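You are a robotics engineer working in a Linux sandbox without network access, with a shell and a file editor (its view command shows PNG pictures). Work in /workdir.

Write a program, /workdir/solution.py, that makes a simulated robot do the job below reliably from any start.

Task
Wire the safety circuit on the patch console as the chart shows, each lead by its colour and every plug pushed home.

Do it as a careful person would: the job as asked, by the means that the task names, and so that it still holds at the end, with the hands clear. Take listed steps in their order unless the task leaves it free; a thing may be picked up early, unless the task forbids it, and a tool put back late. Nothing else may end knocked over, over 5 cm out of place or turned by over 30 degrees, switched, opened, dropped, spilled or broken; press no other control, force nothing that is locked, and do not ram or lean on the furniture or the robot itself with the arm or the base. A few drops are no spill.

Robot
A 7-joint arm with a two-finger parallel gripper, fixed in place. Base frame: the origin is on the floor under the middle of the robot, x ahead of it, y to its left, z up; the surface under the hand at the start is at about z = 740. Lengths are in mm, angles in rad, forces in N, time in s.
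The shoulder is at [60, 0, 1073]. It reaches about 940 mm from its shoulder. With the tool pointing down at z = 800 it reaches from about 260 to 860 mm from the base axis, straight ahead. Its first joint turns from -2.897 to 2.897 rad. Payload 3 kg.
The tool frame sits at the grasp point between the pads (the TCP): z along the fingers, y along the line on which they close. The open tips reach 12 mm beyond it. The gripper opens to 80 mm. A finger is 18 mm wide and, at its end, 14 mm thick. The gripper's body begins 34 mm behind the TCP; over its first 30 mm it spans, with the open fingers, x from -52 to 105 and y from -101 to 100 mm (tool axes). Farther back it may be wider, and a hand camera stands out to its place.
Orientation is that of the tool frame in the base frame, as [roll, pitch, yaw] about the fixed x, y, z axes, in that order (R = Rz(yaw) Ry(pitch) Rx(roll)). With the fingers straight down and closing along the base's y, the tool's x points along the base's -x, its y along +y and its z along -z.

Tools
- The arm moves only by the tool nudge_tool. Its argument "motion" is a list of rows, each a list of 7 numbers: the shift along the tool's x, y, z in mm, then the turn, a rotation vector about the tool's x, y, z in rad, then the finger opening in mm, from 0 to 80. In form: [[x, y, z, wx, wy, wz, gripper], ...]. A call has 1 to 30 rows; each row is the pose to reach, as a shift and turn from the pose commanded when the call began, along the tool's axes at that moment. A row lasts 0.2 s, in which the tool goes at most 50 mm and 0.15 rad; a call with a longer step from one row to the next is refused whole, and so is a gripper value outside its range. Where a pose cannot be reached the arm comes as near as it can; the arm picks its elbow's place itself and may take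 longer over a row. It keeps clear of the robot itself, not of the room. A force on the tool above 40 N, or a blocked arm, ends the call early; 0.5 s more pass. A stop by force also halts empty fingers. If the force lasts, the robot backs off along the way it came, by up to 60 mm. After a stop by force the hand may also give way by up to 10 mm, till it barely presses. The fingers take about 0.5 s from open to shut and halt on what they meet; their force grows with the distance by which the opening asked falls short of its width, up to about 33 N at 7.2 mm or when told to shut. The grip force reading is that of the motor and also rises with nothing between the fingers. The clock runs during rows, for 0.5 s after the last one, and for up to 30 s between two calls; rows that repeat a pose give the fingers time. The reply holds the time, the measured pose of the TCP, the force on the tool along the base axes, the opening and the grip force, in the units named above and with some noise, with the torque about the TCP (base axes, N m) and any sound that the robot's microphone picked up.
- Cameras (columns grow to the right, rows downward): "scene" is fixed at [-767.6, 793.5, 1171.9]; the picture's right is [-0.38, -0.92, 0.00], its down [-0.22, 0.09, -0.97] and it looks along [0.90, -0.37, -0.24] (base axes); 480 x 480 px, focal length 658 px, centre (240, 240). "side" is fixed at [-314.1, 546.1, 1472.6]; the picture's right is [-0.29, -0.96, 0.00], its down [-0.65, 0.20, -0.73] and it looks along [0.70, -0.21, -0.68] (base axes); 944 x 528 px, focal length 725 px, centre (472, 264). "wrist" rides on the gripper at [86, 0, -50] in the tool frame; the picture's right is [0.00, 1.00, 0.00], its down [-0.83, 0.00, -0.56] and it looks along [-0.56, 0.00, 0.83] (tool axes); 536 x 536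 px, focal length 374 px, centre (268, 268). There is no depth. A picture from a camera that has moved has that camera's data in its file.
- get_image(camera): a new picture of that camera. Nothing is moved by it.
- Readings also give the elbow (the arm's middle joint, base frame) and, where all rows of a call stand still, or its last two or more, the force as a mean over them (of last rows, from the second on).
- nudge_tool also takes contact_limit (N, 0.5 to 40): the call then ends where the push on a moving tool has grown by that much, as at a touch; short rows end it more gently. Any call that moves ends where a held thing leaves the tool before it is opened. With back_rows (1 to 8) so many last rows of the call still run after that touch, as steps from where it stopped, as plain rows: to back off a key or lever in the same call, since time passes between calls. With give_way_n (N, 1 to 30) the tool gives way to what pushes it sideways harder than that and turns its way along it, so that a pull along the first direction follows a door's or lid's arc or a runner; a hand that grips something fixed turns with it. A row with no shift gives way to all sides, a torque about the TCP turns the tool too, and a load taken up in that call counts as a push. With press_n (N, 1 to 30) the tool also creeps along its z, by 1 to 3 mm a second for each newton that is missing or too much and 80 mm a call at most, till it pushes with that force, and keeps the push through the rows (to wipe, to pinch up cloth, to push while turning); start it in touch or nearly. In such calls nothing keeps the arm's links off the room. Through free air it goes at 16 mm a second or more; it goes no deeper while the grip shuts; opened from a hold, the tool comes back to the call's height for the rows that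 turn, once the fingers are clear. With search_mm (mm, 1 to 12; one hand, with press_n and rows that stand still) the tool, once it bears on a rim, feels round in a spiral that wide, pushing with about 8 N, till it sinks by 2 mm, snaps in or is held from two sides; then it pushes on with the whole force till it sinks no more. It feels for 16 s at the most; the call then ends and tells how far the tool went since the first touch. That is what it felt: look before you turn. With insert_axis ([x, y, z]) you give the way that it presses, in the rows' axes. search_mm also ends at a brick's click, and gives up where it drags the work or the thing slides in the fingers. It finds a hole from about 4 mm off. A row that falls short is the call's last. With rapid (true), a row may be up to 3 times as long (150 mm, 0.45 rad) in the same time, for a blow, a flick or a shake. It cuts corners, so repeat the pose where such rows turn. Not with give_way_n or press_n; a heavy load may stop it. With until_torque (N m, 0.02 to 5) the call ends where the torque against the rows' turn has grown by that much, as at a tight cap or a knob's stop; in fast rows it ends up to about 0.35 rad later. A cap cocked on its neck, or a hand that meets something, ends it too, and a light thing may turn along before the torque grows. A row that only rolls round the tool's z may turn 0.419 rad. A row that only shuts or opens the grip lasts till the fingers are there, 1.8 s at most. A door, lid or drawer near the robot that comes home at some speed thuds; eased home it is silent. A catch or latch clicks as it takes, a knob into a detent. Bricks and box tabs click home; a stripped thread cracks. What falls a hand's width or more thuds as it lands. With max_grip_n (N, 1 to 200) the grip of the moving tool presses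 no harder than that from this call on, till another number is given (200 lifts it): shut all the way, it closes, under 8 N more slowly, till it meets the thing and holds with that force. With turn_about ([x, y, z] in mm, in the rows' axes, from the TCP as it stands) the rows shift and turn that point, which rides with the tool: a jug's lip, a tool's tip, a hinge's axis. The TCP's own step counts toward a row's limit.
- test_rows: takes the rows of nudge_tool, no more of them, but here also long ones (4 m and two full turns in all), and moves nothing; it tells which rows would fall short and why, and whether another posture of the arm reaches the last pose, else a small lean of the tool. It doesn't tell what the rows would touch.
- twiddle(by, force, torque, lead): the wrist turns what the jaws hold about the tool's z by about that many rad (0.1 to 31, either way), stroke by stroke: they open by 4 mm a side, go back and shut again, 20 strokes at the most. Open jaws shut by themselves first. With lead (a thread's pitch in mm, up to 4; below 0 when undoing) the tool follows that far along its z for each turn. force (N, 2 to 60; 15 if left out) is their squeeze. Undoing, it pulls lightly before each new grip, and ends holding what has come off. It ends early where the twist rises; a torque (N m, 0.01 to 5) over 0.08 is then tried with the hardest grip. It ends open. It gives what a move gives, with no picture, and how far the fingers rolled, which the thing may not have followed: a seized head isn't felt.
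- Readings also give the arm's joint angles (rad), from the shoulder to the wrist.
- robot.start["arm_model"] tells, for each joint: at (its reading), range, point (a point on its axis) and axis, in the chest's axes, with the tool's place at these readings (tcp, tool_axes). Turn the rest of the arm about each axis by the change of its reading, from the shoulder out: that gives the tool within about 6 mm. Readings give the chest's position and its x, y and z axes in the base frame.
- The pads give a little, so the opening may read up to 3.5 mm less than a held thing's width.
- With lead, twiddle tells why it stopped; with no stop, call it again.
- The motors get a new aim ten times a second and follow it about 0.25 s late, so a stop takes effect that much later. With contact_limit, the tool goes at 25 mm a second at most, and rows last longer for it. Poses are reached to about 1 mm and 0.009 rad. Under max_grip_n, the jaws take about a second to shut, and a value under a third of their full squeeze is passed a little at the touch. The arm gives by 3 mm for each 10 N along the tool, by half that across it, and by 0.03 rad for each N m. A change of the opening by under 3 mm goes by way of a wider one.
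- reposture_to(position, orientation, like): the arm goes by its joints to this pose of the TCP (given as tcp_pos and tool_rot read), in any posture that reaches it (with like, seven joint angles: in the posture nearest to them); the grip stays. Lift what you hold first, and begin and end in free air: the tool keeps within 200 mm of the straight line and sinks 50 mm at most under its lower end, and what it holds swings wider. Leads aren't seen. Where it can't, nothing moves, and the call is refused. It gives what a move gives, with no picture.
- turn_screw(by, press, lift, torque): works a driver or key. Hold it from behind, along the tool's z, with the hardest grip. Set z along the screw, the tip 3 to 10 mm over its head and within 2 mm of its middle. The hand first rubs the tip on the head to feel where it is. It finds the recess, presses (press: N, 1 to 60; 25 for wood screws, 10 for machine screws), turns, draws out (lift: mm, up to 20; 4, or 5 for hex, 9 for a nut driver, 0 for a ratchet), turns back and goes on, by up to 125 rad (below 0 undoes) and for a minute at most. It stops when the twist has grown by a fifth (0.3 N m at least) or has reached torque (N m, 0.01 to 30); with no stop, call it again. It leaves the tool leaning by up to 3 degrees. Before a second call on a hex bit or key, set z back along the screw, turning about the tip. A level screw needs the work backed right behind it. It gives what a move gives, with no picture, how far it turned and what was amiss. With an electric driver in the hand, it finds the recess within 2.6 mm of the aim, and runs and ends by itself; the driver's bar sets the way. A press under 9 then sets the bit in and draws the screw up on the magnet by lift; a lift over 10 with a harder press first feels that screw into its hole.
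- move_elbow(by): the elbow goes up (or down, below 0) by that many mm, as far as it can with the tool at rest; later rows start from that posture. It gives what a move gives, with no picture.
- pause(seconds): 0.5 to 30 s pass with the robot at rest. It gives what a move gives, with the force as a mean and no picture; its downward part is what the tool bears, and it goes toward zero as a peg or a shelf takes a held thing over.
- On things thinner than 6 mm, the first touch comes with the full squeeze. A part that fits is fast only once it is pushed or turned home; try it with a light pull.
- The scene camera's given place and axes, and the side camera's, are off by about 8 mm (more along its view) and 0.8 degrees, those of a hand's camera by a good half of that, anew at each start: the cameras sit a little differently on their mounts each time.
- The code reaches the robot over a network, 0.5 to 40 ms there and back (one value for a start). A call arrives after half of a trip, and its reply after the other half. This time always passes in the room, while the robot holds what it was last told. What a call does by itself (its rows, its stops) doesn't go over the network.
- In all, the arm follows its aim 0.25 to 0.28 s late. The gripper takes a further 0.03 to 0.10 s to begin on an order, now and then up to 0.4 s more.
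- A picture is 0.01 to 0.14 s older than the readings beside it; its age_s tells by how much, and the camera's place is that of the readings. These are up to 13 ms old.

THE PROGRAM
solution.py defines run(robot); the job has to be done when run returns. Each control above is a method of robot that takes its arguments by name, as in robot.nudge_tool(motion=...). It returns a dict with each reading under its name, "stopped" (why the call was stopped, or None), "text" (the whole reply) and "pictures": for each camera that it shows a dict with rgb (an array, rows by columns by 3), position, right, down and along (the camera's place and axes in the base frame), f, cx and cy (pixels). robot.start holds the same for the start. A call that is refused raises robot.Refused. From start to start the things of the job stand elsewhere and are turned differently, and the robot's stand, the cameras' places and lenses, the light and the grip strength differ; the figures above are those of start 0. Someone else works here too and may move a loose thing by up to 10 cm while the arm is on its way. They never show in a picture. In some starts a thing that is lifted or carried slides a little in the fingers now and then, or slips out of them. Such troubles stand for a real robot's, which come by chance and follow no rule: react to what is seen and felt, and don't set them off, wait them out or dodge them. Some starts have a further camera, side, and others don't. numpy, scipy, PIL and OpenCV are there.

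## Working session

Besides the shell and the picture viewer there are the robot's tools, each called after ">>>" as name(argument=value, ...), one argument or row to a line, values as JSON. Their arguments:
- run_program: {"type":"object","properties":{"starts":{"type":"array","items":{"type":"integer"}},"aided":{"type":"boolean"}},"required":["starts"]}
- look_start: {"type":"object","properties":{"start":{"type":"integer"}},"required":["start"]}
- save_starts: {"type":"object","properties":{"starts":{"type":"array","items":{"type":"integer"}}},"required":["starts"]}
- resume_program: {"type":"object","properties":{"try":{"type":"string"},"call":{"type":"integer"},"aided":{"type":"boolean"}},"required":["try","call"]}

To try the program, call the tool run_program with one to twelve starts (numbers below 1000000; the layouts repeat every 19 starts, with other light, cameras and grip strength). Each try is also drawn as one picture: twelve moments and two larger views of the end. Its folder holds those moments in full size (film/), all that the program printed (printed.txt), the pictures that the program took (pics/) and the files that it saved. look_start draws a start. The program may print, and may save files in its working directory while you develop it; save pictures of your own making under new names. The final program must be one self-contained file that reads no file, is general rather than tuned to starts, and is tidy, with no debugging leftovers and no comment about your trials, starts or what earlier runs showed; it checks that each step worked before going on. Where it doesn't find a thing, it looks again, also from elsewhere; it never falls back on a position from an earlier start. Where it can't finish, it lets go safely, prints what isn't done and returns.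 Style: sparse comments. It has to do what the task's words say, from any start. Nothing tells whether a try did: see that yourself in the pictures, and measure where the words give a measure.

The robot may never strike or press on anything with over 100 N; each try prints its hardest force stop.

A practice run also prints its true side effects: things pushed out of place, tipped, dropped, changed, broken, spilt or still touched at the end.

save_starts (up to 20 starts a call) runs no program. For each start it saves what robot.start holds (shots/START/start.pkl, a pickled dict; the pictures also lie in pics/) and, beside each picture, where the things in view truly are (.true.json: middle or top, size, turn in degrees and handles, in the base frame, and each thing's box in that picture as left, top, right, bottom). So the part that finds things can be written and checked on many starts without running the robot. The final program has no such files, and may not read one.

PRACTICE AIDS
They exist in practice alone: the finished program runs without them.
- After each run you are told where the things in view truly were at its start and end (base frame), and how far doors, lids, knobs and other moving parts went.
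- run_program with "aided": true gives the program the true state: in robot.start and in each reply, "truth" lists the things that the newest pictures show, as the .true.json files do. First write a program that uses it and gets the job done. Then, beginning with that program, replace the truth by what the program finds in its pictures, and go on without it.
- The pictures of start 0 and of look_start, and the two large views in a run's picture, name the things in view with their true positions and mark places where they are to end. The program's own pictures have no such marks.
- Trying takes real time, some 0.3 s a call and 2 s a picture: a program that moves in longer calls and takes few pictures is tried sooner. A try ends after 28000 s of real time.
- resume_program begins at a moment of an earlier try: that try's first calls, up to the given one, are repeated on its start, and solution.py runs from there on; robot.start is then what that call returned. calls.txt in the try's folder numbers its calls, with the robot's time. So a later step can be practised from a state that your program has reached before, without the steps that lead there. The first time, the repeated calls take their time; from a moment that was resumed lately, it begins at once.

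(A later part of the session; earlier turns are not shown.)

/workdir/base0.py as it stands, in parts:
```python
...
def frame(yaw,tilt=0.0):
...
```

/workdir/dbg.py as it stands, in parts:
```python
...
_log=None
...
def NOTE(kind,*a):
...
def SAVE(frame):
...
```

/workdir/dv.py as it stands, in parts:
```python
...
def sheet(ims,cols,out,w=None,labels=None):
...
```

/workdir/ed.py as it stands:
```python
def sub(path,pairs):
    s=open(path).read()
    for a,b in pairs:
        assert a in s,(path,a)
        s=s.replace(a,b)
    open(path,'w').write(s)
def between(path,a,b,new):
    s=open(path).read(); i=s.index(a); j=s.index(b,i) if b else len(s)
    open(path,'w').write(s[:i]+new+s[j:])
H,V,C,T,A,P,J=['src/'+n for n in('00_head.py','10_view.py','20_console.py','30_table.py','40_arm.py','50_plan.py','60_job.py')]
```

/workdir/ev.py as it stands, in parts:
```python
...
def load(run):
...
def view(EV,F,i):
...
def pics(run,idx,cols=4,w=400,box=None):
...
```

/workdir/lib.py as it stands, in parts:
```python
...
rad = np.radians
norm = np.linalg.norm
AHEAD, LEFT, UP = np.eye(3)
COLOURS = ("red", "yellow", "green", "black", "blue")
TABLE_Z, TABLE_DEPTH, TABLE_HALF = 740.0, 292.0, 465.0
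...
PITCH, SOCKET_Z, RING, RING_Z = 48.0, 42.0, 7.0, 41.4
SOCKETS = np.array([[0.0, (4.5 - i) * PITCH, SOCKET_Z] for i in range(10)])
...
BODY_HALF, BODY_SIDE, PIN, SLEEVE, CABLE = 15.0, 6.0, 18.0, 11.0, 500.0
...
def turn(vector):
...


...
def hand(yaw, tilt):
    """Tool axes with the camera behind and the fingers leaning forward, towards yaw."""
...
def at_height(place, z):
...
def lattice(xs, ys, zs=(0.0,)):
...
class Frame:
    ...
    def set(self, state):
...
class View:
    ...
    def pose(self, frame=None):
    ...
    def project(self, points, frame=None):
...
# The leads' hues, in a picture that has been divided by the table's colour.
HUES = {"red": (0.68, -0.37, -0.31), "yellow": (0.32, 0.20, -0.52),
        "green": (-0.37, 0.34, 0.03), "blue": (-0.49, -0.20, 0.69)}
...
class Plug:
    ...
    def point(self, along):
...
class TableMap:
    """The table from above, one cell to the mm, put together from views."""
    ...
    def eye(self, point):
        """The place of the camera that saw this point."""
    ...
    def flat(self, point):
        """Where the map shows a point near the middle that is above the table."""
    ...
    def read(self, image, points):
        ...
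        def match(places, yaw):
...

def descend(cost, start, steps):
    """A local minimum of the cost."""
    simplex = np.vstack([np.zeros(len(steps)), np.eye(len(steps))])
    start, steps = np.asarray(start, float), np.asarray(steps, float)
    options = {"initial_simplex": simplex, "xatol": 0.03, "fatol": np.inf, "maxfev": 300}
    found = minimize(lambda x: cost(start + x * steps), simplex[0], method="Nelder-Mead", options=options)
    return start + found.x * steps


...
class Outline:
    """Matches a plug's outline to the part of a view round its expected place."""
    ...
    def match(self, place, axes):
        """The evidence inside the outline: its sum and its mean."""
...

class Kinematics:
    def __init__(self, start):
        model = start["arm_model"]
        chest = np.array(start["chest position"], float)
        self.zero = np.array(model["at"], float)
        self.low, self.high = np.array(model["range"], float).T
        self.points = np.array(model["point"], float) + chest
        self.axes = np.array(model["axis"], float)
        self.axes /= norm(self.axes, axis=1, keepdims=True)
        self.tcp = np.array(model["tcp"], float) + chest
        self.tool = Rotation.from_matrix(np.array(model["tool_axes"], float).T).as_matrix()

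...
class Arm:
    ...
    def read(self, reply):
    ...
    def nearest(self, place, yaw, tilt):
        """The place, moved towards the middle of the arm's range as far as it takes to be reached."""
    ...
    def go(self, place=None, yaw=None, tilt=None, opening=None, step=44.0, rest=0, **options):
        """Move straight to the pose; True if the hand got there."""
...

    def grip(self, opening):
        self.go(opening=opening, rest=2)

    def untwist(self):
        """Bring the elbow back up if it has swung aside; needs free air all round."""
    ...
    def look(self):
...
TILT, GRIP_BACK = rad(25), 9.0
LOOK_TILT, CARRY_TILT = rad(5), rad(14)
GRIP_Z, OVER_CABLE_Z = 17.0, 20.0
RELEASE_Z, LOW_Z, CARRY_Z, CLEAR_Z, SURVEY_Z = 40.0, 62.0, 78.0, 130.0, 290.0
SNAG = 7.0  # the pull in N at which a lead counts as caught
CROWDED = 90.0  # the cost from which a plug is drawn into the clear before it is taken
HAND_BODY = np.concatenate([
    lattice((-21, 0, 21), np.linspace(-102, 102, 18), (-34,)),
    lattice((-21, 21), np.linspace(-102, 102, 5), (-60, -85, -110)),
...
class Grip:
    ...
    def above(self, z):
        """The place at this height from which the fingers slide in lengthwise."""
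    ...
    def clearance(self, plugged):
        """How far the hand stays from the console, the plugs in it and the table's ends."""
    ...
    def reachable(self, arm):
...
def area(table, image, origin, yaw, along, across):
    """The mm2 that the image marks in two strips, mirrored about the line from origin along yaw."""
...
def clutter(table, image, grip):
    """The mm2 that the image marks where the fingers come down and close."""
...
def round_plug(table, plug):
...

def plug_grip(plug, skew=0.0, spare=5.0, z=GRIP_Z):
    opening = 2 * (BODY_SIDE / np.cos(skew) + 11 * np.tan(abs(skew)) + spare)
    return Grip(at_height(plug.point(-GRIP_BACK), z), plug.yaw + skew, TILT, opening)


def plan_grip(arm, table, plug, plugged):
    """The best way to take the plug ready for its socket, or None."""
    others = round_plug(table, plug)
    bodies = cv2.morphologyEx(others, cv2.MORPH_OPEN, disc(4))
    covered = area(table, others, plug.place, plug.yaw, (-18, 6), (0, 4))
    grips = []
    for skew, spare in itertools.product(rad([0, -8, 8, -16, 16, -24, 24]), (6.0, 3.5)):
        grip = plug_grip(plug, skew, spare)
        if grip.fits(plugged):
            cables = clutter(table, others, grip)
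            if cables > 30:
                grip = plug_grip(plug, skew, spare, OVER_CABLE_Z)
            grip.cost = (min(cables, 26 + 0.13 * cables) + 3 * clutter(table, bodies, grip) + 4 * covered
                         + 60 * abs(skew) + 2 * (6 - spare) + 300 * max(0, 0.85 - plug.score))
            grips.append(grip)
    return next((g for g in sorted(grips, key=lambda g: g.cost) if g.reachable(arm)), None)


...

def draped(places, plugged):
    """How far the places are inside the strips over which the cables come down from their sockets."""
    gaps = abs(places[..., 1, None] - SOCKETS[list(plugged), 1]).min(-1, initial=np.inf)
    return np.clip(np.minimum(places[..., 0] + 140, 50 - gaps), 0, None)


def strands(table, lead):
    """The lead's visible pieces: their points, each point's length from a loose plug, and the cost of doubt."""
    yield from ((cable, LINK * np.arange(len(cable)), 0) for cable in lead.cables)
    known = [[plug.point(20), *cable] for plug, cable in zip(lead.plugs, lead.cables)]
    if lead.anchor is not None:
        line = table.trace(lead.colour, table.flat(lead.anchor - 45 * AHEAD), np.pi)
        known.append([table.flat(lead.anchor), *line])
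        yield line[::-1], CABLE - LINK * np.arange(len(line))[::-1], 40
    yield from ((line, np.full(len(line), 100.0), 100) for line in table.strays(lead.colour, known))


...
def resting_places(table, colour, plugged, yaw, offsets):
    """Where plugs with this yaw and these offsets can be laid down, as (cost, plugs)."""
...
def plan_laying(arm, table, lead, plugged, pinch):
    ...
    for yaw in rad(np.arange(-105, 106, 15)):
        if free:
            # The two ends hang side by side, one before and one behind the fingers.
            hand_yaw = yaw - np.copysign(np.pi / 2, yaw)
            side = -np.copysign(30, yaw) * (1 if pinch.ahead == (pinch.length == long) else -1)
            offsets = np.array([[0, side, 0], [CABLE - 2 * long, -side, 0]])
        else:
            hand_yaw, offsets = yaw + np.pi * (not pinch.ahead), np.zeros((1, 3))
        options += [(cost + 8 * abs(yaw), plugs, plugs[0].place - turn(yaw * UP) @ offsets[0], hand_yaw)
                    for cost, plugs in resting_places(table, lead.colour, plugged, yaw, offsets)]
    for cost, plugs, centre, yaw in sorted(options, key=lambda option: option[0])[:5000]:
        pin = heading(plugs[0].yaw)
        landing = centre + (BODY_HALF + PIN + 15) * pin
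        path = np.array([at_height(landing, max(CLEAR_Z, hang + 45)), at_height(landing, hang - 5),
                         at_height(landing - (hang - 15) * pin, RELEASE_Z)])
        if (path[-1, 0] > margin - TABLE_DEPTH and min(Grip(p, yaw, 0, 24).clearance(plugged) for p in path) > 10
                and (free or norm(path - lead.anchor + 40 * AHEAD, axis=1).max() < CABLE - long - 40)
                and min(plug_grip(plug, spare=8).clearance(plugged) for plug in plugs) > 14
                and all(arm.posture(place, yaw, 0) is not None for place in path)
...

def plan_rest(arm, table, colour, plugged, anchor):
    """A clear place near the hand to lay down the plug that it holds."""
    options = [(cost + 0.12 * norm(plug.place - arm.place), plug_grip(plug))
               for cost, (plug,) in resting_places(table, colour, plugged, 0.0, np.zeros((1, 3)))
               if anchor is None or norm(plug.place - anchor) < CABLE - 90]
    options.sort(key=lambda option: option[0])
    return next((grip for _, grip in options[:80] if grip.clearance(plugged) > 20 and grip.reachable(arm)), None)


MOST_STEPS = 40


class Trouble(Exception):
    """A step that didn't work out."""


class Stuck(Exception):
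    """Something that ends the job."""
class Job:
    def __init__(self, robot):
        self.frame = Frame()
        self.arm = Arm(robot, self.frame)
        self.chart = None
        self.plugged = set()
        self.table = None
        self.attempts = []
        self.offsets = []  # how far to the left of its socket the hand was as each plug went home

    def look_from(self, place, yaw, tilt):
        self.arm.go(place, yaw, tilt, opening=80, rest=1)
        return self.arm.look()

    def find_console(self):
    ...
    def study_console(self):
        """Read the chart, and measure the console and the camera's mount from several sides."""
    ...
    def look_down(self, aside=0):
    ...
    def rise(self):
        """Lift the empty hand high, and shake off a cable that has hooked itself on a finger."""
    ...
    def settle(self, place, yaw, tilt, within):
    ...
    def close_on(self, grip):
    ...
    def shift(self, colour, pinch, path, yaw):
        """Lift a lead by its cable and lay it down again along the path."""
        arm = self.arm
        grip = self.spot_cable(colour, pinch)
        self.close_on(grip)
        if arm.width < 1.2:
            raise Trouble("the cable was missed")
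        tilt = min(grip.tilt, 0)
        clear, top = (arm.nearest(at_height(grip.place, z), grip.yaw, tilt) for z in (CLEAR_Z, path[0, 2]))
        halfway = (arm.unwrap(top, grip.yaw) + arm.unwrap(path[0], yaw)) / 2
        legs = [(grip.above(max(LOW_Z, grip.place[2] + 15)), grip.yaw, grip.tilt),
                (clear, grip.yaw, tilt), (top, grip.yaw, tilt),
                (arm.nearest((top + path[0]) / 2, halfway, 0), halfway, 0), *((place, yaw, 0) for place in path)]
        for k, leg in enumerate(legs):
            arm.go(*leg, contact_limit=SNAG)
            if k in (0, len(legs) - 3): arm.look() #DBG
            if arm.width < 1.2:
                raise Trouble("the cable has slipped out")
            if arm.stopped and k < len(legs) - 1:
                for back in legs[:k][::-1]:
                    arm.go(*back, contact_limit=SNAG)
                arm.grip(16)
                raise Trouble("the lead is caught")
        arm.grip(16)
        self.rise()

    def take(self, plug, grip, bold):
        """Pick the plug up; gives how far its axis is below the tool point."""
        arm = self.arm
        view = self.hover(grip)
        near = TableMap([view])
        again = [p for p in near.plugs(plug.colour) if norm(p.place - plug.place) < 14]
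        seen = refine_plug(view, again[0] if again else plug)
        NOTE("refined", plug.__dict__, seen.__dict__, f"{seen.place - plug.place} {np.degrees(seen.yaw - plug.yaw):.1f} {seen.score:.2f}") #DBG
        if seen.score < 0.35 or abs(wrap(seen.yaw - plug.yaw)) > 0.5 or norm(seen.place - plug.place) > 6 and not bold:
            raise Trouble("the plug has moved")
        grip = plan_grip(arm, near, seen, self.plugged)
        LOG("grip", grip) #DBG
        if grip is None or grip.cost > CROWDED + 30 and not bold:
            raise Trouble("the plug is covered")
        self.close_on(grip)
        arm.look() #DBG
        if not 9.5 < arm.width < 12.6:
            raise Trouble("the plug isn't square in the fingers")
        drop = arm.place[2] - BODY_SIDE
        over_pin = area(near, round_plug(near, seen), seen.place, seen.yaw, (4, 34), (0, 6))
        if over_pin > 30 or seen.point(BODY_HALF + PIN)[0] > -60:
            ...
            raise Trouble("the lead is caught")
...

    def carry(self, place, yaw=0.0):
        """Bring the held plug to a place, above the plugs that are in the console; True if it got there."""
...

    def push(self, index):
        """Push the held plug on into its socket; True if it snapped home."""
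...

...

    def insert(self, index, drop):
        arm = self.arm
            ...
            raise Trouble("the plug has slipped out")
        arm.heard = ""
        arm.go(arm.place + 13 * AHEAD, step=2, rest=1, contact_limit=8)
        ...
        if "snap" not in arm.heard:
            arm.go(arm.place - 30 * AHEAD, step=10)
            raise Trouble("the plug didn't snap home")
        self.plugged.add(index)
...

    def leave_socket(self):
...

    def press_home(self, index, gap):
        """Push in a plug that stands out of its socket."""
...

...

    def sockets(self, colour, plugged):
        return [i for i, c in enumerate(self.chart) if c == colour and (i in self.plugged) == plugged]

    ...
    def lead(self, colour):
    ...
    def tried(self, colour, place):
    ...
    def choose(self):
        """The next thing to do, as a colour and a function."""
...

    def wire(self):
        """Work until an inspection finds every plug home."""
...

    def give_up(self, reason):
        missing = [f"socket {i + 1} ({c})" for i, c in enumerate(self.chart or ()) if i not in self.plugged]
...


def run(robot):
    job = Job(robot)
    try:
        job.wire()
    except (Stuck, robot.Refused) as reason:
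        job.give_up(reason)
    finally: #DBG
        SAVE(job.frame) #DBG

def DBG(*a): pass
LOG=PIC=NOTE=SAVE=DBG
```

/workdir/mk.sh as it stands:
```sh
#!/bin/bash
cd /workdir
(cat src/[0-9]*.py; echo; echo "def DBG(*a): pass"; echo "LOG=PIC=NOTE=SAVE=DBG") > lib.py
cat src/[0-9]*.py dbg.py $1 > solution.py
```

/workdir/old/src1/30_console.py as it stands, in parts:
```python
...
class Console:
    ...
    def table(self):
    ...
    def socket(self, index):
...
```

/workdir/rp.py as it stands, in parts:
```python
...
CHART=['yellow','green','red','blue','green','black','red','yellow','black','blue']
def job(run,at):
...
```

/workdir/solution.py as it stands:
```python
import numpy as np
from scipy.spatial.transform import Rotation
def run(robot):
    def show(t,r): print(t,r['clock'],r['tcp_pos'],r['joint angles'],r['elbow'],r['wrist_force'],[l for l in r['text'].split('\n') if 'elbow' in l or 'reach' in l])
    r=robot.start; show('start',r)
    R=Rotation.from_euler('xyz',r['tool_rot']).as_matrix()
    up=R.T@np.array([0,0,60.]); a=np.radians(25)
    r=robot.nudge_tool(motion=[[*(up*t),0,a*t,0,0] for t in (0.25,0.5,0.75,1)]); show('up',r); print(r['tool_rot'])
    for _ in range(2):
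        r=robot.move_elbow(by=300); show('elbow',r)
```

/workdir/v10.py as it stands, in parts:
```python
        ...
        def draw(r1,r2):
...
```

>>> resume_program(
  try="013_start33",
  call=246,
)

```text
start 33: the program ran to its end; ended at 587 s after 3 calls; force stops 0; side effects: sc blue lead a is still touched; picture: runs/014_start33/film.png
truly, at the start (base frame, mm): red lead middle [470.0, 212.0, 743.0]; red plug middle [373.0, 318.0, 746.0], turned 121.0 degrees; red plug middle [407.0, 342.0, 746.0], turned 130.0 degrees; yellow lead middle [133.0, 400.0, 743.0]; yellow plug middle [208.0, 274.0, 746.0], turned 139.0 degrees; yellow plug middle [241.0, 301.0, 746.0], turned 135.0 degrees; green lead middle [542.0, 98.0, 743.0]; green plug middle [417.0, 174.0, 746.0], turned 136.0 degrees; green plug middle [443.0, 206.0, 746.0], turned 130.0 degrees; black lead middle [241.0, 503.0, 743.0]; black plug middle [326.0, 384.0, 746.0], turned 128.0 degrees; black plug middle [356.0, 413.0, 746.0], turned 121.0 degrees; blue lead middle [155.0, 464.0, 743.0]; blue plug middle [246.0, 349.0, 746.0], turned 127.0 degrees; blue plug middle [275.0, 380.0, 746.0], turned 126.0 degrees
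truly, at the end (base frame, mm): red lead middle [477.0, 92.0, 746.0]; red plug middle [345.0, 232.0, 746.0], turned 19.0 degrees; red plug middle [381.0, 100.0, 746.0], turned -105.0 degrees; yellow lead middle [133.0, 400.0, 743.0]; yellow plug middle [208.0, 274.0, 746.0], turned 139.0 degrees; yellow plug middle [241.0, 301.0, 746.0], turned 133.0 degrees; green lead middle [542.0, 98.0, 743.0]; green plug middle [420.0, 177.0, 746.0], turned 122.0 degrees; green plug middle [443.0, 206.0, 746.0], turned 124.0 degrees; black lead middle [415.0, 122.0, 744.0]; black plug middle [289.0, 199.0, 746.0], turned 149.0 degrees; black plug middle [321.0, 235.0, 746.0], turned 128.0 degrees; blue lead middle [197.0, 460.0, 773.0]; blue plug middle [230.0, 357.0, 852.0], turned 156.0 degrees; blue plug middle [348.0, 457.0, 782.0], turned -36.0 degrees
start 583.7 [216.8, 365.5, 817.7] [-0.492, -0.646, 1.979, 2.628, 0.442, 0.497, 1.646] [-95.3, 170.8, 1306.0] [-0.1, 0.5, 0.3] ['elbow: [-95.3, 170.8, 1306.0]']
up 585.4 [216.8, 365.1, 857.5] [-0.37, -0.627, 1.862, 2.581, -0.058, 0.705, 2.058] [-100.5, 148.7, 1315.8] [1.2, -0.9, 0.2] ['elbow: [-100.5, 148.7, 1315.8]', "out of reach, approached as far as the arm can: row 3 (row 3: the arm would meet the robot's body; short by 7.0 mm and 0.052 rad)"]
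[-3.138, 0.714, 2.581]
elbow 586.3 [216.4, 365.6, 857.2] [-0.368, -0.634, 1.866, 2.58, -0.058, 0.709, 2.063] [-103.6, 148.2, 1311.4] [0.1, -0.2, 0.1] ['elbow: [-103.6, 148.2, 1311.4]', 'out of reach, approached as far as the arm can: row 1']
elbow 587.1 [216.5, 365.5, 857.3] [-0.368, -0.634, 1.864, 2.58, -0.058, 0.709, 2.063] [-103.6, 148.2, 1311.4] [-1.1, 0.1, 0.9] ['elbow: [-103.6, 148.2, 1311.4]', 'out of reach, approached as far as the arm can: row 1']
```

```bash
cd /workdir && sed -i 's/0,-a\*t,0,0/0,a*t,0,0/' solution.py && grep -n "a\*t" solution.py
```

```text
8:    r=robot.nudge_tool(motion=[[*(up*t),0,a*t,0,0] for t in (0.25,0.5,0.75,1)]); show('up',r); print(r['tool_rot'])
```

>>> resume_program(
  try="013_start33",
  call=246,
)

```text
start 33: the program ran to its end; ended at 587 s after 3 calls; force stops 0; side effects: sc blue lead a is still touched; picture: runs/015_start33/film.png
truly, at the start (base frame, mm): red lead middle [470.0, 212.0, 743.0]; red plug middle [373.0, 318.0, 746.0], turned 121.0 degrees; red plug middle [407.0, 342.0, 746.0], turned 130.0 degrees; yellow lead middle [133.0, 400.0, 743.0]; yellow plug middle [208.0, 274.0, 746.0], turned 139.0 degrees; yellow plug middle [241.0, 301.0, 746.0], turned 135.0 degrees; green lead middle [542.0, 98.0, 743.0]; green plug middle [417.0, 174.0, 746.0], turned 136.0 degrees; green plug middle [443.0, 206.0, 746.0], turned 130.0 degrees; black lead middle [241.0, 503.0, 743.0]; black plug middle [326.0, 384.0, 746.0], turned 128.0 degrees; black plug middle [356.0, 413.0, 746.0], turned 121.0 degrees; blue lead middle [155.0, 464.0, 743.0]; blue plug middle [246.0, 349.0, 746.0], turned 127.0 degrees; blue plug middle [275.0, 380.0, 746.0], turned 126.0 degrees
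truly, at the end (base frame, mm): red lead middle [477.0, 92.0, 746.0]; red plug middle [345.0, 232.0, 746.0], turned 19.0 degrees; red plug middle [381.0, 100.0, 746.0], turned -105.0 degrees; yellow lead middle [133.0, 400.0, 743.0]; yellow plug middle [208.0, 274.0, 746.0], turned 139.0 degrees; yellow plug middle [241.0, 301.0, 746.0], turned 133.0 degrees; green lead middle [542.0, 98.0, 743.0]; green plug middle [420.0, 177.0, 746.0], turned 122.0 degrees; green plug middle [443.0, 206.0, 746.0], turned 124.0 degrees; black lead middle [415.0, 122.0, 744.0]; black plug middle [289.0, 199.0, 746.0], turned 149.0 degrees; black plug middle [321.0, 235.0, 746.0], turned 128.0 degrees; blue lead middle [189.0, 450.0, 792.0]; blue plug middle [224.0, 361.0, 864.0], turned -38.0 degrees; blue plug middle [348.0, 457.0, 782.0], turned -36.0 degrees
start 583.7 [216.8, 365.5, 817.7] [-0.492, -0.646, 1.979, 2.628, 0.442, 0.497, 1.646] [-95.3, 170.8, 1306.0] [-0.1, 0.5, 0.3] ['elbow: [-95.3, 170.8, 1306.0]']
up 585.3 [216.3, 365.2, 878.8] [-0.155, -0.246, 1.415, 2.714, 0.49, 0.524, 1.379] [10.5, 92.7, 1383.8] [1.1, -0.5, -0.1] ['elbow: [10.5, 92.7, 1383.8]']
[-3.14, 0.007, 2.583]
elbow 586.4 [216.7, 365.3, 878.7] [-0.066, -0.171, 1.3, 2.724, 0.34, 0.49, 1.485] [31.9, 79.1, 1388.9] [-0.1, 1.1, 0.4] ['elbow: [31.9, 79.1, 1388.9]', 'out of reach, approached as far as the arm can: row 1']
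elbow 587.2 [216.6, 365.4, 878.7] [-0.068, -0.171, 1.302, 2.724, 0.34, 0.492, 1.485] [33.4, 85.0, 1388.8] [0.1, 0.1, -0.7] ['elbow: [33.4, 85.0, 1388.8]', 'out of reach, approached as far as the arm can: row 1']
```

```bash
cd /workdir && python - <<'EOF'
from ed import *
sub(C,[('"red": (0.68, -0.37, -0.31)','"red": (0.46, -0.25, -0.21)')])
EOF
./mk.sh; cat > v24.py <<'EOF'
import ev,lib,numpy as np,glob,cv2,dv
from lib import *
np.set_printoptions(precision=1,suppress=True,linewidth=200)
CH=['yellow','green','red','blue','green','black','red','yellow','black','blue']
ims=[];lab=[]
for d in sorted(glob.glob('runs/01[23]_*')):
    EV,F=ev.load(d[5:]); plugged=set(); G={i:[] for i in range(10)}; cur=None; n=0; S=[]
    for i,e in enumerate(EV):
        if e[0]=='pushed' and 'snap' in e[1] and cur is not None: plugged.add(cur)
        if e[0] in('take','move','none') and n<26:
            n+=1
            vs=[ev.view(EV,F,k) for k in range(i-3,i) if EV[k][0]=='pic']
            v=min(vs,key=lambda v:abs(v.pose()[0][1]))
            gaps=np.arange(-4,PIN,1.0)
            if n%3==0 or e[0]=='none':
              for k in plugged:
                home=SOCKETS[k]-BODY_HALF*AHEAD; o=Outline(v,CH[k],home)
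                _,s,g=max((*o.match(home-g*AHEAD,np.eye(3)),g) for g in gaps); G[k].append(g); S.append(s)
            if e[0]=='take': cur=int(np.argmin(abs(SOCKETS[:,1]-e[3][1][1])))
    print(d[5:],' '.join(f'{min(g):.0f}..{max(g):.0f}' for g in G.values() if g),'score',np.sort(S)[:3])
EOF
time python v24.py
```

```text
012_start11 1..1 1..1 1..1 0..1 1..17 -1..17 1..17 1..17 0..17 1..17 score [0. 0. 0.]
012_start15 1..1 1..1 1..1 1..1 0..1 -1..0 1..1 1..1 0..0 1..1 score [0.7 0.7 0.7]
012_start16 1..1 1..1 1..1 0..0 0..0 0..0 1..1 1..2 0..0 0..1 score [0.7 0.8 0.8]
012_start18 1..1 1..1 1..1 0..1 1..1 -1..0 1..1 1..2 -1..0 1..1 score [0.6 0.7 0.7]
012_start4 1..1 0..1 1..1 1..1 1..1 -1..0 1..2 2..2 0..0 1..1 score [0.6 0.6 0.6]
012_start9 1..1 0..1 0..1 0..0 0..1 -1..0 1..2 1..1 0..0 2..2 score [0.4 0.5 0.7]
013_start21 1..1 1..1 0..1 0..1 0..0 0..0 1..1 1..1 -1..0 0..1 score [0.7 0.7 0.8]
013_start22 0..1 1..1 0..0 3..5 1..1 1..2 1..1 score [0.7 0.7 0.7]
013_start24 1..1 1..1 0..1 0..1 5..6 0..0 0..1 1..2 -1..1 0..1 score [0.4 0.4 0.4]
013_start25 1..1 1..1 1..1 0..0 0..1 0..0 1..1 1..1 0..0 1..1 score [0.7 0.7 0.7]
013_start29 1..1 1..1 0..1 -1..0 1..1 1..2 -1..-1 0..1 score [0.7 0.7 0.7]
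013_start31 0..0 0..0 -1..0 0..17 0..0 -1..1 0..0 1..2 0..1 1..2 score [0.  0.7 0.7]
013_start33 1..1 1..1 0..17 1..1 -1..-1 1..2 0..0 1..1 score [0.  0.7 0.7]
013_start36 1..1 1..1 1..1 0..1 1..1 0..0 1..1 2..2 0..0 1..1 score [0.7 0.7 0.7]
real	0m15.496s
user	0m14.250s
sys	0m1.056s
```

```bash
cd /workdir && cat > v25.py <<'EOF'
import ev,lib,numpy as np,glob,cv2,dv
from lib import *
ims=[];lab=[];N=0
for d in sorted(glob.glob('runs/01[23]_*')):
    EV,F=ev.load(d[5:]); plugged=set(); cur=None; n=0
    for i,e in enumerate(EV):
        if e[0]=='pushed' and 'snap' in e[1] and cur is not None: plugged.add(cur)
        if e[0]=='take': cur=int(np.argmin(abs(SOCKETS[:,1]-e[3][1][1])))
        if e[0]=='refined' and (n:=n+1)<14:
            N+=1
            v=ev.view(EV,F,i-1); p=Plug(**e[2]); near=TableMap([v]); o=round_plug(near,p)
            body=area(near,o,p.place,p.yaw,(6,14),(0,4)); pin=area(near,o,p.place,p.yaw,(16,36),(0,2)); dr=draped(p.place,plugged)
            res=next((x[0]+('' if x[0]!='pushed' or 'snap' in x[1] else 'X') for x in EV[i:] if x[0] in('pushed','trouble')),'')
            if body>8 or pin>6 or dr>15:
                u,w=v.project(p.place).astype(int); im=cv2.copyMakeBorder(v.rgb,90,90,90,90,0)[w:w+180,u:u+180]
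                ims.append(np.ascontiguousarray(im)); lab.append(f'{d[14:]}:{i} {body:.0f} {pin:.0f} {dr:.0f} {res[0]}{res[6:7]}')
print(N,len(ims)); dv.sheet(ims,8,'view/pics.png',w=200,labels=lab)
EOF
python v25.py
```

```text
159 10
```

View /workdir/view/pics.png

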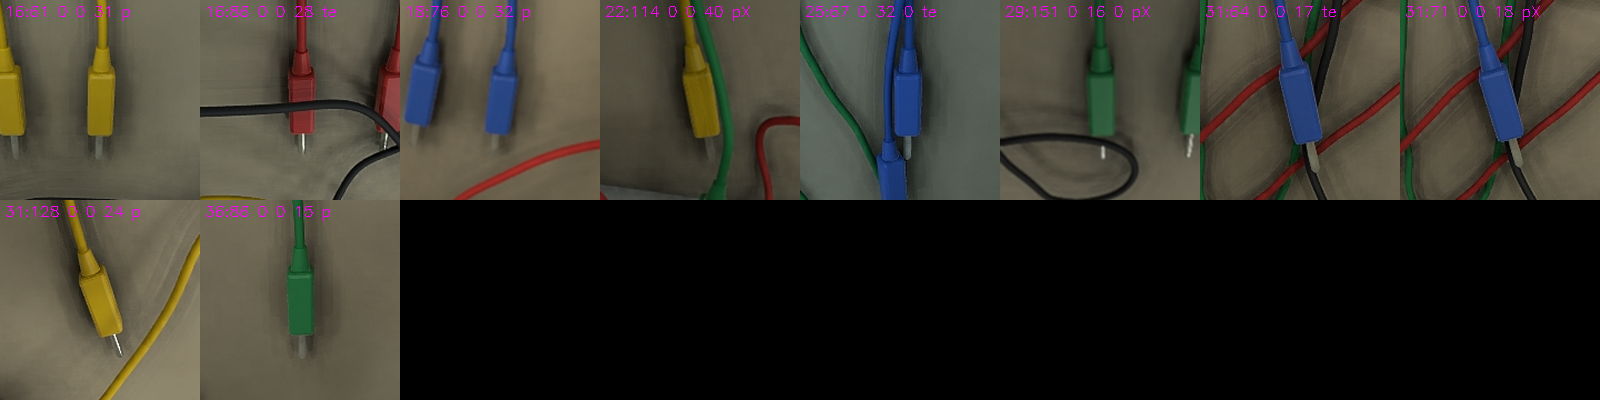

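```bash
cd /workdir && cat > e2.py <<'EOF'
from ed import *
sub(P,[("LOOK_TILT, CARRY_TILT = rad(5), rad(14)\n","LOOK_TILT = rad(5)\n"),
("RELEASE_Z, LOW_Z, CARRY_Z, CLEAR_Z, SURVEY_Z = 40.0, 62.0, 78.0, 130.0, 290.0","RELEASE_Z, LOW_Z, CLEAR_Z, SURVEY_Z, TAUT_Z = 40.0, 62.0, 130.0, 290.0, 330.0"),
("SNAG = 7.0  # the pull in N at which a lead counts as caught\n",""),
("""    covered = area(table, others, plug.place, plug.yaw, (-18, 6), (0, 4))
""","""    cost = (4 * area(table, others, plug.place, plug.yaw, (-18, 14), (0, 4))
            + 8 * area(table, others, plug.place, plug.yaw, (16, 36), (0, 2))
            + 1.5 * draped(plug.place, plugged) + 300 * max(0, 0.85 - plug.score))
"""),
("""            grip.cost = (min(cables, 26 + 0.13 * cables) + 3 * clutter(table, bodies, grip) + 4 * covered
                         + 60 * abs(skew) + 2 * (6 - spare) + 300 * max(0, 0.85 - plug.score))
""","""            grip.cost = (cost + min(cables, 26 + 0.13 * cables) + 3 * clutter(table, bodies, grip)
                         + 60 * abs(skew) + 2 * (6 - spare))
"""),
("""        options += [(cost + 8 * abs(yaw), plugs, plugs[0].place - turn(yaw * UP) @ offsets[0], hand_yaw)
                    for cost, plugs in resting_places(table, lead.colour, plugged, yaw, offsets)]
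""","""        for cost, plugs in resting_places(table, lead.colour, plugged, yaw, offsets):
            same = sum(max(0, 60 - norm(plug.place - plugs[0].place)) for plug in lead.plugs)
            options.append((cost + same + 8 * abs(yaw), plugs, plugs[0].place - turn(yaw * UP) @ offsets[0], hand_yaw))
"""),
])
s=open(P).read()
i=s.index("def draped("); j=s.index("def strands("); d=s[i:j]; s=s[:i]+s[j:]
s=s.replace("def plug_grip(",d+"def plug_grip(")
open(P,'w').write(s)
between(P,"def plan_rest",None,'''def plan_rest(arm, table, colour, plugged, anchor):
    """A clear place near the hand to lay down the plug that it holds, with room for the cable behind it."""
    options = [(cost + 0.15 * norm(plug.place - arm.place) + 5 * abs(yaw), plug_grip(plug))
               for yaw in rad([0, -45, 45, -80, 80])
               for cost, (plug,) in resting_places(table, colour, plugged, yaw, np.zeros((1, 3)))
               if plug.point(-160)[0] > -TABLE_DEPTH and (anchor is None or norm(plug.place - anchor) < CABLE - 120)]
    options.sort(key=lambda option: option[0])
    return next((grip for _, grip in options[:400] if grip.clearance(plugged) > 20 and grip.reachable(arm)), None)


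def drawn_back(socket, anchor, height):
    """Where to hold a lead's second plug so that the cable comes away from the console."""
    way = np.array([-190, 0, height - SOCKET_Z])
    slack = np.sqrt((CABLE - 110) ** 2 - min(norm(socket - anchor), CABLE - 110) ** 2)
    return socket - (2 * BODY_HALF + SLEEVE) * AHEAD + way * min(1, slack / norm(way))
''')
sub(A,[("class Kinematics:","SNAG = 7.0  # the pull in N at which a lead counts as caught\n\n\nclass Kinematics:"),
("    def grip(self, opening):",'''    def draw(self, *pose):
        """Move with a lead in the hand, going on after a brief catch; True unless the lead stays caught."""
        for _ in range(3):
            self.go(*pose, contact_limit=SNAG)
            if not self.stopped or norm(self.force) > SNAG / 2:
                break
        return not self.stopped

    def grip(self, opening):''')])
sub(J,[("MOST_STEPS = 40","MOST_STEPS = 48\nSEATED = 2.8  # the widest gap in mm that a plug that is home may seem to have"),
("        self.table = None\n","        self.blocked = None  # a socket that has just refused its plug\n        self.table = None\n"),
("""        self.arm.go(place, yaw, tilt, opening=80, rest=1)
        return""","""        if not self.arm.go(place, yaw, tilt, opening=80, rest=1) and not self.arm.stopped:
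            self.arm.untwist()
            self.arm.go(place, yaw, tilt, rest=1)
        return"""),
("""            arm.go(*leg, contact_limit=SNAG)
            if k in""","""            arm.draw(*leg)
            if k in"""),
("""        if not 9.5 < arm.width < 12.6:
            raise Trouble("the plug isn't square in the fingers")
        drop = arm.place[2] - BODY_SIDE
""","""        if not 9.5 < arm.width < (17.5 if bold else 12.6):
            raise Trouble("the plug isn't square in the fingers")
        drop = arm.place[2] - max(BODY_SIDE, arm.width / 2)
"""),
])
between(J,"    def carry(self","    def push(self",'''    def carry(self, *poses):
        """Take the held plug through places and yaws, above the cables and with its pin down; True if it got there."""
        arm = self.arm
        for k, (place, yaw) in enumerate([(arm.place, arm.yaw), *poses]):
            goal = arm.nearest(np.array([min(place[0], -70), place[1], max(place[2], CLEAR_Z)]), yaw, 0)
            if not arm.draw(goal, yaw, 0) and k == 0 or arm.width < 9:
                return False
        return norm(arm.place - goal) < 15

''')
between(J,"    def insert(self","        arm.heard = \"\"",'''    def bring(self, index, home, height):
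        """Bring the held plug down close before its socket, so that no cable is swept in ahead of it."""
        arm, anchor = self.arm, self.anchor(self.chart[index])
        way = [] if anchor is None else [drawn_back(SOCKETS[index], anchor, z) for z in sorted({height, CLEAR_Z})[::-1]]
        front = home - (PIN + 9) * AHEAD
        there = self.carry(*((place, 0) for place in [*way, front - 60 * AHEAD]))
        arm.look() #DBG
        there = there and arm.draw(front + 45 * UP, 0, TILT) and arm.draw(front + 3 * UP)
        arm.look() #DBG
        if there:
            self.settle(front + 3 * AHEAD, 0, TILT, 0.7)
        arm.look() #DBG
        if arm.width < 9:
            raise Trouble("the plug has slipped out")
        if not there:
            raise Trouble("the lead is caught")

    def insert(self, index, drop, height=CLEAR_Z):
        arm = self.arm
        home = SOCKETS[index] + (-BODY_HALF - GRIP_BACK, np.median(self.offsets or 0), drop)
        self.bring(index, home, height)
''')
sub(J,[("""            arm.go(arm.place - 30 * AHEAD, step=10)
""","""            self.blocked = index
            arm.go(arm.place - 30 * AHEAD, step=10)
""")])
between(J,"    def press_home(self","    def sockets(self",'''    def unplug(self, index, gap=0.0):
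        """Pull a plug out of its socket; gives how far its axis is below the tool point."""
        arm, drop = self.arm, GRIP_Z - BODY_SIDE
        grip = Grip(SOCKETS[index] + (-BODY_HALF - GRIP_BACK - gap, np.median(self.offsets), drop), 0, TILT, 24)
        arm.go(grip.above(CLEAR_Z + 20), 0, TILT, opening=grip.opening)
        self.close_on(grip)
        arm.look() #DBG
        if not (9.5 < arm.width < 12.6 and arm.go(arm.place - 35 * AHEAD, step=4, contact_limit=30) and arm.width > 9):
            self.leave_socket()
            raise Trouble("the plug didn't come out")
        self.plugged.remove(index)
        return drop

    def take_out(self, index, gap):
        self.unplug(index, gap)
        self.blocked = index
        raise Trouble("the plug stood out of its socket")

    def gap(self, view, index):
        """How far a plug stands out of its socket; infinite if it is gone."""
        home = SOCKETS[index] - BODY_HALF * AHEAD
        outline = Outline(view, self.chart[index], home)
        _, score, gap = max((*outline.match(home - gap * AHEAD, np.eye(3)), gap) for gap in np.arange(-4, PIN, 0.5))
        return gap if score > 0.1 else np.inf

    def inspect(self):
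        """Look closely at the sockets, forget the plugs that are gone, and give the gaps of those not home."""
        gaps = {}
        for half in (range(5), range(5, 10)):
            view = self.look_from((-30, SOCKETS[half, 1].mean(), 180), 0, rad(-20))
            gaps.update({index: self.gap(view, index) for index in self.plugged.intersection(half)})
        LOG("seated", gaps) #DBG
        self.plugged = {index for index, gap in gaps.items() if gap < np.inf}
        return {index: gaps[index] for index in self.plugged if gaps[index] > SEATED}

    def let_go(self, colour):
        """Lay down whatever is held, away from the console, and lift the hand."""
        arm = self.arm
        if arm.opening == 0 and arm.width > 1.2 and arm.place[2] > 30:
            rest = plan_rest(arm, self.table, colour, self.plugged, self.anchor(colour))
            if rest and self.carry((rest.above(CLEAR_Z), rest.yaw)) and arm.draw(rest.above(LOW_Z), rest.yaw, TILT):
                arm.go(rest.above(GRIP_Z + 3), step=4, contact_limit=6)
            else:
                arm.draw((min(arm.place[0], -130), *arm.place[1:]), 0, TILT)
                arm.go(at_height(arm.place, GRIP_Z + 3), step=4, contact_limit=6)
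        if arm.opening == 0:
            arm.grip(min(80, arm.width + 12))
        self.rise()

''')
between(J,"    def wire(self","    def give_up",'''    def mend(self, loose):
        """What has to be put right first, if anything: a plug that stands out, or a cable across a socket."""
        if loose:
            index, gap = loose.popitem()
            NOTE("none", self.table.rgb, [], [], f"out {index}") #DBG
            return self.chart[index], partial(self.take_out, index, gap)
        blocked, self.blocked = self.blocked, None
        if blocked is None:
            return None
        amounts = {c: self.table.along_face(c, SOCKETS[blocked], SOCKETS[self.sockets(c, True)]) for c in COLOURS}
        LOG("amounts", amounts) #DBG
        suspects = [index for index in self.plugged if amounts[self.chart[index]] > 15]
        if not suspects:
            return None
        index = max(suspects, key=lambda i: (amounts[self.chart[i]], -self.tried(self.chart[i], SOCKETS[i]),
                                             -abs(i - blocked)))
        self.attempts.append((self.chart[index], "redo", SOCKETS[index]))
        NOTE("take", self.table.rgb, [], [SOCKETS[index] - 90 * AHEAD, SOCKETS[index]], f"redo {index}") #DBG
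        return self.chart[index], lambda: self.insert(index, self.unplug(index), TAUT_Z)

    def wire(self):
        """Work until a close look finds every plug home."""
        self.find_console()
        self.study_console()
        idle = 0
        for step in range(MOST_STEPS):
            doubt = any(self.gap(self.table.views[0], index) > SEATED for index in self.plugged)
            loose = self.inspect() if doubt or idle or len(self.plugged) == len(SOCKETS) else {}
            if len(self.plugged) == len(SOCKETS) and not loose:
                NOTE("end", self.table.rgb, [], []) #DBG
                print(step, "steps") #DBG
                return
            colour, action = self.mend(loose) or self.choose()
            idle = 0 if action else idle + 1
            if idle > 3:
                raise Stuck("no way was found to get at the remaining plugs")
            try:
                if action:
                    action()
            except Trouble as trouble:
                print(f"{colour} lead: {trouble}; trying again")
                NOTE("trouble", str(trouble)) #DBG
                self.let_go(colour)
            self.table = TableMap(self.look_down(15 * idle))
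        raise Stuck("it took too many attempts")

''')
sub(T,[("def descend(cost",'''XX
    def along_face(self, colour, socket, own):
        """The mm2 of a colour's cable close to the face round a socket, apart from the plugs in its own sockets."""
        points = lattice(np.arange(-20, -2), np.arange(-280, 280))
        weights = np.exp(-abs(points[:, 1] - self.flat(socket)[1]) / 120)
        weights *= abs(points[:, 1, None] - self.flat(own)[:, 1]).min(1, initial=np.inf) > 14
        return weights @ (self.read(self.scores[colour], points) > 0.6)


def descend(cost'''),("\n\n\nXX\n","\n\n")])
EOF
python e2.py && ./mk.sh && cat > v26.py <<'EOF'
from rp import *
for run,at,b in(('013_start24',162,4),('013_start22',269,5),('013_start29',164,4),('013_start31',82,9),('013_start31',205,2),('013_start33',292,4),('012_start9',146,4)):
    J=job(run,at); print(run,{c:round(J.table.along_face(c,SOCKETS[b],SOCKETS[J.sockets(c,True)])) for c in COLOURS})
EOF
python v26.py; python -m pyflakes lib.py 2>&1 | head
```

```text
013_start24 {'red': 293, 'yellow': 0, 'green': 0, 'black': 0, 'blue': 0}
013_start22 {'red': 125, 'yellow': 0, 'green': 0, 'black': 0, 'blue': 0}
013_start29 {'red': 0, 'yellow': 0, 'green': 0, 'black': 92, 'blue': 0}
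013_start31 {'red': 0, 'yellow': 0, 'green': 0, 'black': 0, 'blue': 0}
013_start31 {'red': 0, 'yellow': 0, 'green': 0, 'black': 0, 'blue': 0}
013_start33 {'red': 0, 'yellow': 0, 'green': 0, 'black': 0, 'blue': 0}
012_start9 {'red': 0, 'yellow': 0, 'green': 0, 'black': 0, 'blue': 0}
python3.13: No module named pyflakes
```

```bash
cd /workdir; cat r2.py | head -40; grep -a -B3 'NOTE 183' runs/013_start24/log.txt | head -1 | cut -c1-60; grep -a -A6 'NOTE 183' runs/013_start24/log.txt | grep -a ' go ' | cut -c1-60; grep -n get_image runs/013_start24/calls.txt | sed -n '136,146p'; grep -n "class Fake" -A8 dv.py
```

```text
import lib,dv,numpy as np
from lib import *
np.set_printoptions(precision=2,suppress=True,linewidth=200)
arm=Arm(dv.Fake(0),Frame())
K=arm.kinematics
print(K.points, K.axes, K.tcp,K.zero)
lo,hi=K.low.copy(),K.high.copy()
K.low=lo-2;K.high=hi+2
for tilt,z in ((0,60),(25,16),(25,62),(5,130),(-10,130),(-20,130),(8,13)):
  for r in (260,300,340,380):
    q=K.solve(np.array([r,0,740+z]),hand(0,rad(tilt)),np.array([0,0.5,0,2.3,0,0.6,0]),0)
    print(tilt,z,r,q)
  . go t=930.6 [-111.5 -220.6  290.5] y=-0 t=-19.9 e=[ 0.5 -
  . go t=933.3 [-32.2 119.8 176.7] y=-0 t=-20.0 e=[-2.2 -0.2
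476:476 910.5 s get_image
483:483 926.4 s get_image
485:485 928.5 s get_image
487:487 930.6 s get_image
489:489 933.4 s get_image
491:491 935.6 s get_image
499:499 944.0 s get_image
505:505 957.8 s get_image
507:507 959.5 s get_image
509:509 962.3 s get_image
511:511 965.2 s get_image
46:class Fake:
47-    def __init__(s,n): s.start=load(n)
```

```bash
cd /workdir && cat > mkres.py <<'EOF'
import sys,pickle,subprocess,numpy as np
from rp import *
run,at=sys.argv[1],int(sys.argv[2])
J=job(run,at); model=pickle.load(open('shots/0/start.pkl','rb'))['arm_model']
model={k:np.array(v).tolist() for k,v in model.items()}
L=open(f'runs/{run}/log.txt',errors='ignore').read(); i=L.index(f'NOTE {at} '); t=re.findall(r' t=(\d+\.\d) \[',L[:i])[-1]
calls=[l.split() for l in open(f'runs/{run}/calls.txt') if l[0].isdigit()]
print('call',next(c[0] for c in calls if c[1]==t),'plugged',J.plugged)
open('res.py','w').write(f'''
def run(robot):
    robot.start["arm_model"]={model}
    job=Job(robot); job.frame.set({J.frame.state.tolist()}); job.chart={CHART}; job.plugged={J.plugged}; job.offsets=[0.0]
    job.find_console=lambda:None
    def study(): job.table=TableMap(job.look_down())
    job.study_console=study
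    try: job.wire()
    except (Stuck,robot.Refused) as r: job.give_up(r)
    finally: SAVE(job.frame)
''')
subprocess.run(['./mk.sh','res.py'])
EOF
python mkres.py 013_start24 183
```

```text
call 486 plugged {0, 1, 2, 3, 4, 5, 6, 7, 8, 9}
```

>>> resume_program(
  try="013_start24",
  call=486,
)

```text
start 24: the program ran to its end; ended at 1119 s after 98 calls; force stops 0; side effects: none; picture: runs/016_start24/film.png
truly, at the start (base frame, mm): red lead middle [624.0, 270.0, 743.0]; red plug middle [498.0, 345.0, 746.0], turned 143.0 degrees; red plug middle [525.0, 378.0, 746.0], turned 144.0 degrees; yellow lead middle [129.0, 570.0, 743.0]; yellow plug middle [220.0, 456.0, 746.0], turned 146.0 degrees; yellow plug middle [249.0, 486.0, 746.0], turned 148.0 degrees; green lead middle [448.0, 266.0, 743.0]; green plug middle [323.0, 341.0, 746.0], turned 136.0 degrees; green plug middle [349.0, 374.0, 746.0], turned 129.0 degrees; black lead middle [350.0, 605.0, 743.0]; black plug middle [446.0, 494.0, 746.0], turned 133.0 degrees; black plug middle [473.0, 526.0, 746.0], turned 126.0 degrees; blue lead middle [215.0, 641.0, 743.0]; blue plug middle [278.0, 509.0, 746.0], turned 111.0 degrees; blue plug middle [313.0, 533.0, 746.0], turned 113.0 degrees
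truly, at the end (base frame, mm): red lead middle [434.0, 526.0, 763.0]; red plug middle [420.0, 597.0, 782.0], turned 135.0 degrees; red plug middle [556.0, 461.0, 782.0], turned 150.0 degrees; yellow lead middle [395.0, 469.0, 760.0]; yellow plug middle [590.0, 427.0, 782.0], turned -125.0 degrees; yellow plug middle [353.0, 665.0, 782.0], turned 147.0 degrees; green lead middle [358.0, 511.0, 768.0]; green plug middle [386.0, 631.0, 782.0], turned -45.0 degrees; green plug middle [488.0, 529.0, 782.0], turned -45.0 degrees; black lead middle [475.0, 345.0, 763.0]; black plug middle [522.0, 495.0, 782.0], turned -45.0 degrees; black plug middle [624.0, 393.0, 782.0], turned -8.0 degrees; blue lead middle [487.0, 394.0, 775.0]; blue plug middle [658.0, 360.0, 782.0], turned 60.0 degrees; blue plug middle [454.0, 563.0, 782.0], turned -5.0 degrees; wiring chart middle [647.0, 698.0, 908.0], turned -56.0 degrees
green lead: the plug stood out of its socket; trying again
3 steps
```

```bash
cd /workdir && ./mk.sh; grep -a -v '^  pic\|^order\|^grip' runs/016_start24/log.txt | sed 's/np.float64//g; s/  */ /g; s/q=\[[^]]*\]//; s/e=\[[^]]*\]//' | cut -c1-150 | sed -n '6,70p' | grep -v "t=-[12][09]"; python ev.py m 016_start24
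```

```text
seated {0: (1.0), 1: (0.5), 2: (0.5), 3: (0.5), 4: (5.0), 5: (-0.5), 6: (1.0), 7: (1.0), 8: (0.0), 9: (1.0)}
NOTE 5 none out 4
 . go t=941.8 [-75.7 25.8 148.1] y=-0 t=25.0  0.1 F=[-0.8 -0.3 0. ] w=24.3  
 . go t=942.8 [-39.8 22.1 76.8] y=-0 t=24.9  0.2 F=[0.4 0.1 0.7] w=24.3  
 . go t=943.7 [-36. 25.7 68.8] y=-0 t=24.9  0.1 F=[ 0.4 -0.8 0.4] w=24.3  
 . go t=944.6 [-35.8 24. 68.7] y=-0 t=24.9  0.2 F=[-0.7 -1.1 0.2] w=24.3  
 . go t=946.1 [-31.4 23.3 55.9] y=-0 t=24.9  0.1 F=[-0.3 -0.3 -0.8] w=24.3  
 . go t=947.6 [-28.1 25.5 52.9] y=-0 t=24.9  0.1 F=[ 0.6 0.6 -0.4] w=24.3  
 . go t=949.0 [-28.5 24.5 53.2] y=-0 t=24.9  0.1 F=[-1. -1.8 0.4] w=11.2  
 . go t=951.3 [-64.5 24.5 53.9] y=-0 t=25.0  0.1 F=[0.8 0.3 0.8] w=11.2  ['heard: pop']
NOTE 7 trouble the plug stood out of its socket
 . go t=955.0 [-72. 23.3 131.3] y=-0 t=0.3  0.4 F=[0.1 0.1 0.7] w=11.2  
 . go t=962.5 [-218.6 116.5 129.6] y=45 t=0.1  0.2 F=[-0.1 -1.3 -0.4] w=11.2  
 . go t=966.0 [-196.1 137.5 61.1] y=45 t=25.1  0.3 F=[ 0.1 -0.2 0.8] w=11.2  
 . go t=969.0 [-183.2 153.1 22.1] y=45 t=25.1  0.3 F=[ 0.1 -1.3 2.4] w=11.2  
 . go t=970.1 [-182.9 152.6 19.9] y=45 t=25.0  0.4 F=[-0.1 0. 0. ] w=23.0  
 . go t=972.9 [-200. 134.1 68.4] y=45 t=24.7  0.3 F=[0.8 0.4 0.4] w=23.0  
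 . go t=980.5 [-200.2 132.2 250.6] y=45 t=0.4  0.4 F=[ 0.5 -0.5 -0.4] w=23.0  
amounts {'red': (376.9699614610805), 'yellow': (0.0), 'green': (0.0), 'black': (0.0), 'blue': (0.0)}
NOTE 11 take redo 2
 . go t=989.7 [-69.8 120.4 147.2] y=-0 t=24.8  0.3 F=[-0.2 0.1 0.2] w=24.2  
 . go t=990.6 [-36.8 120.2 77.8] y=-0 t=24.8  0.3 F=[-0.5 -0.6 1.2] w=24.2  
 . go t=991.5 [-30.8 119.2 67.1] y=0 t=24.9  0.3 F=[-0.4 -0.2 -0.1] w=24.2  
 . go t=992.5 [-31.2 120.3 67.9] y=0 t=24.9  0.3 F=[-0.3 -0.3 -0.2] w=24.2  
 . go t=994.0 [-25.6 119.6 58.4] y=0 t=25.2  0.5 F=[-0.7 0.8 -0.1] w=24.2  
 . go t=995.9 [-24.6 121.3 52.6] y=0 t=24.9  0.4 F=[ 0.6 0.1 -1.6] w=24.2  
 . go t=997.2 [-24.8 120.1 52.4] y=-0 t=24.8  0.4 F=[-1.2 -1.3 0.6] w=11.0  
 . go t=999.6 [-58.6 120.4 52. ] y=-0 t=25.2  0.5 F=[-0.7 0.3 -0.6] w=11.0  ['heard: pop']
 . go t=1003.2 [-68.4 120. 129.6] y=0 t=-0.0  0.2 F=[-0.2 -0.2 -0.1] w=11.0  
 . go t=1013.9 [-229.7 117.6 325.9] y=0 t=0.1  0.3 F=[-0.8 0.1 -0.9] w=10.9  
 . go t=1022.2 [-229. 118. 129.9] y=0 t=0.1  0.2 F=[-0.2 0.2 -0.5] w=10.9  
 . go t=1027.5 [-112.7 117.3 127.5] y=0 t=-0.0  0.1 F=[ 0.5 0.8 -0.6] w=10.9  
 . go t=1030.8 [-50.7 122. 98.1] y=-0 t=25.3  0.4 F=[-0.1 0.4 -0.2] w=10.9  
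 . go t=1033.0 [-52.5 121.8 55.5] y=-0 t=25.2  0.1 F=[-0.3 -0.3 0.4] w=10.9  
 . go t=1033.9 [-47.4 119.9 53.5] y=-0 t=25.2  0.2 F=[ 0.7 -0.3 0.4] w=10.9  
 . go t=1036.1 [-36.3 119.8 52.6] y=-0 t=24.8  0.4 F=[-3.8 1.4 -3. ] w=10.9  
 . go t=1038.9 [-24.7 119.6 52.4] y=-0 t=24.9  0.1 F=[ 0.2 0.1 -1.6] w=11.0  ['heard: snap', "stopped in row 11: the force on the tool changed by as m
NOTE 16 pushed [-24.66 -0.44 10.36] heard: snap
 . go t=1040.2 [-24.3 119.2 52.9] y=-0 t=24.9  0.1 F=[-0.3 -0.1 -0.1] w=24.3  
 . go t=1041.3 [-45.9 119.6 77.2] y=0 t=25.1  0.3 F=[ 0.6 -0.3 0.2] w=24.3  
 . go t=1048.8 [-46.7 119.4 253. ] y=0 t=0.2  0.4 F=[ 0.2 0.2 -0.5] w=24.3  
ready green [(0, [-242.0, 127.0], 0.99)]
NOTE 20 take green
 . go t=1058.7 [-241.2 136.7 129.6] y=-81 t=5.0  0.1 F=[-0.8 -0.7 0.6] w=79.9  
NOTE 22 refined [ 0.89 -0.75 0. ] 2.1 0.93
 . go t=1060.5 [-245.9 154.8 62.1] y=-79 t=25.1  0.3 F=[ 0. 0. -0.2] w=24.2  
 . go t=1061.8 [-242.1 142.7 30.9] y=-79 t=25.1  0.1 F=[-0.7 -0.3 0.4] w=24.2  
 . go t=1062.7 [-244.6 142. 32.2] y=-79 t=25.1  0.3 F=[-0.4 0. 0.4] w=24.2  
 . go t=1064.3 [-242.1 135.7 20.6] y=-79 t=25.1  0.1 F=[ 0.1 -0.4 -0.2] w=24.2  
 . go t=1065.8 [-242.2 134.1 17.4] y=-79 t=25.1  0.1 F=[ 0.1 -0.5 -0.1] w=24.2  
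 . go t=1067.1 [-242.2 134.1 17.4] y=-79 t=25.1  0.1 F=[-0.2 0.1 -0.1] w=11.2  
 . go t=1069.6 [-247.7 154.7 62.6] y=-79 t=25.1  0.1 F=[-0.8 -0.8 -0.5] w=11.2  
 . go t=1072.9 [-247.2 155.8 130.1] y=-79 t=-0.1  0.2 F=[ 0.8 -0.6 -0.5] w=11.2  
 . go t=1078.7 [-231.1 23.4 129.5] y=-0 t=0.0  0.4 F=[ 0.1 -0.2 0. ] w=11.2  
 . go t=1084.0 [-111. 23.7 127.8] y=0 t=0.0  0.3 F=[-0.1 1.3 -0.3] w=11.2  
 . go t=1087.3 [-51.2 24.1 98.2] y=0 t=25.0  0.6 F=[ 1.8 -0.4 0.3] w=11.2  
 . go t=1089.7 [-51. 23.8 56.9] y=0 t=25.0  0.4 F=[-0.1 0.9 0.8] w=11.2  
 . go t=1090.7 [-48. 23.8 54. ] y=0 t=24.9  0.3 F=[-0. -0.8 -0.1] w=11.2  
 . go t=1092.8 [-35.8 23.8 53.1] y=0 t=25.2  0.4 F=[-1.6 0.8 1.3] w=11.2  
```

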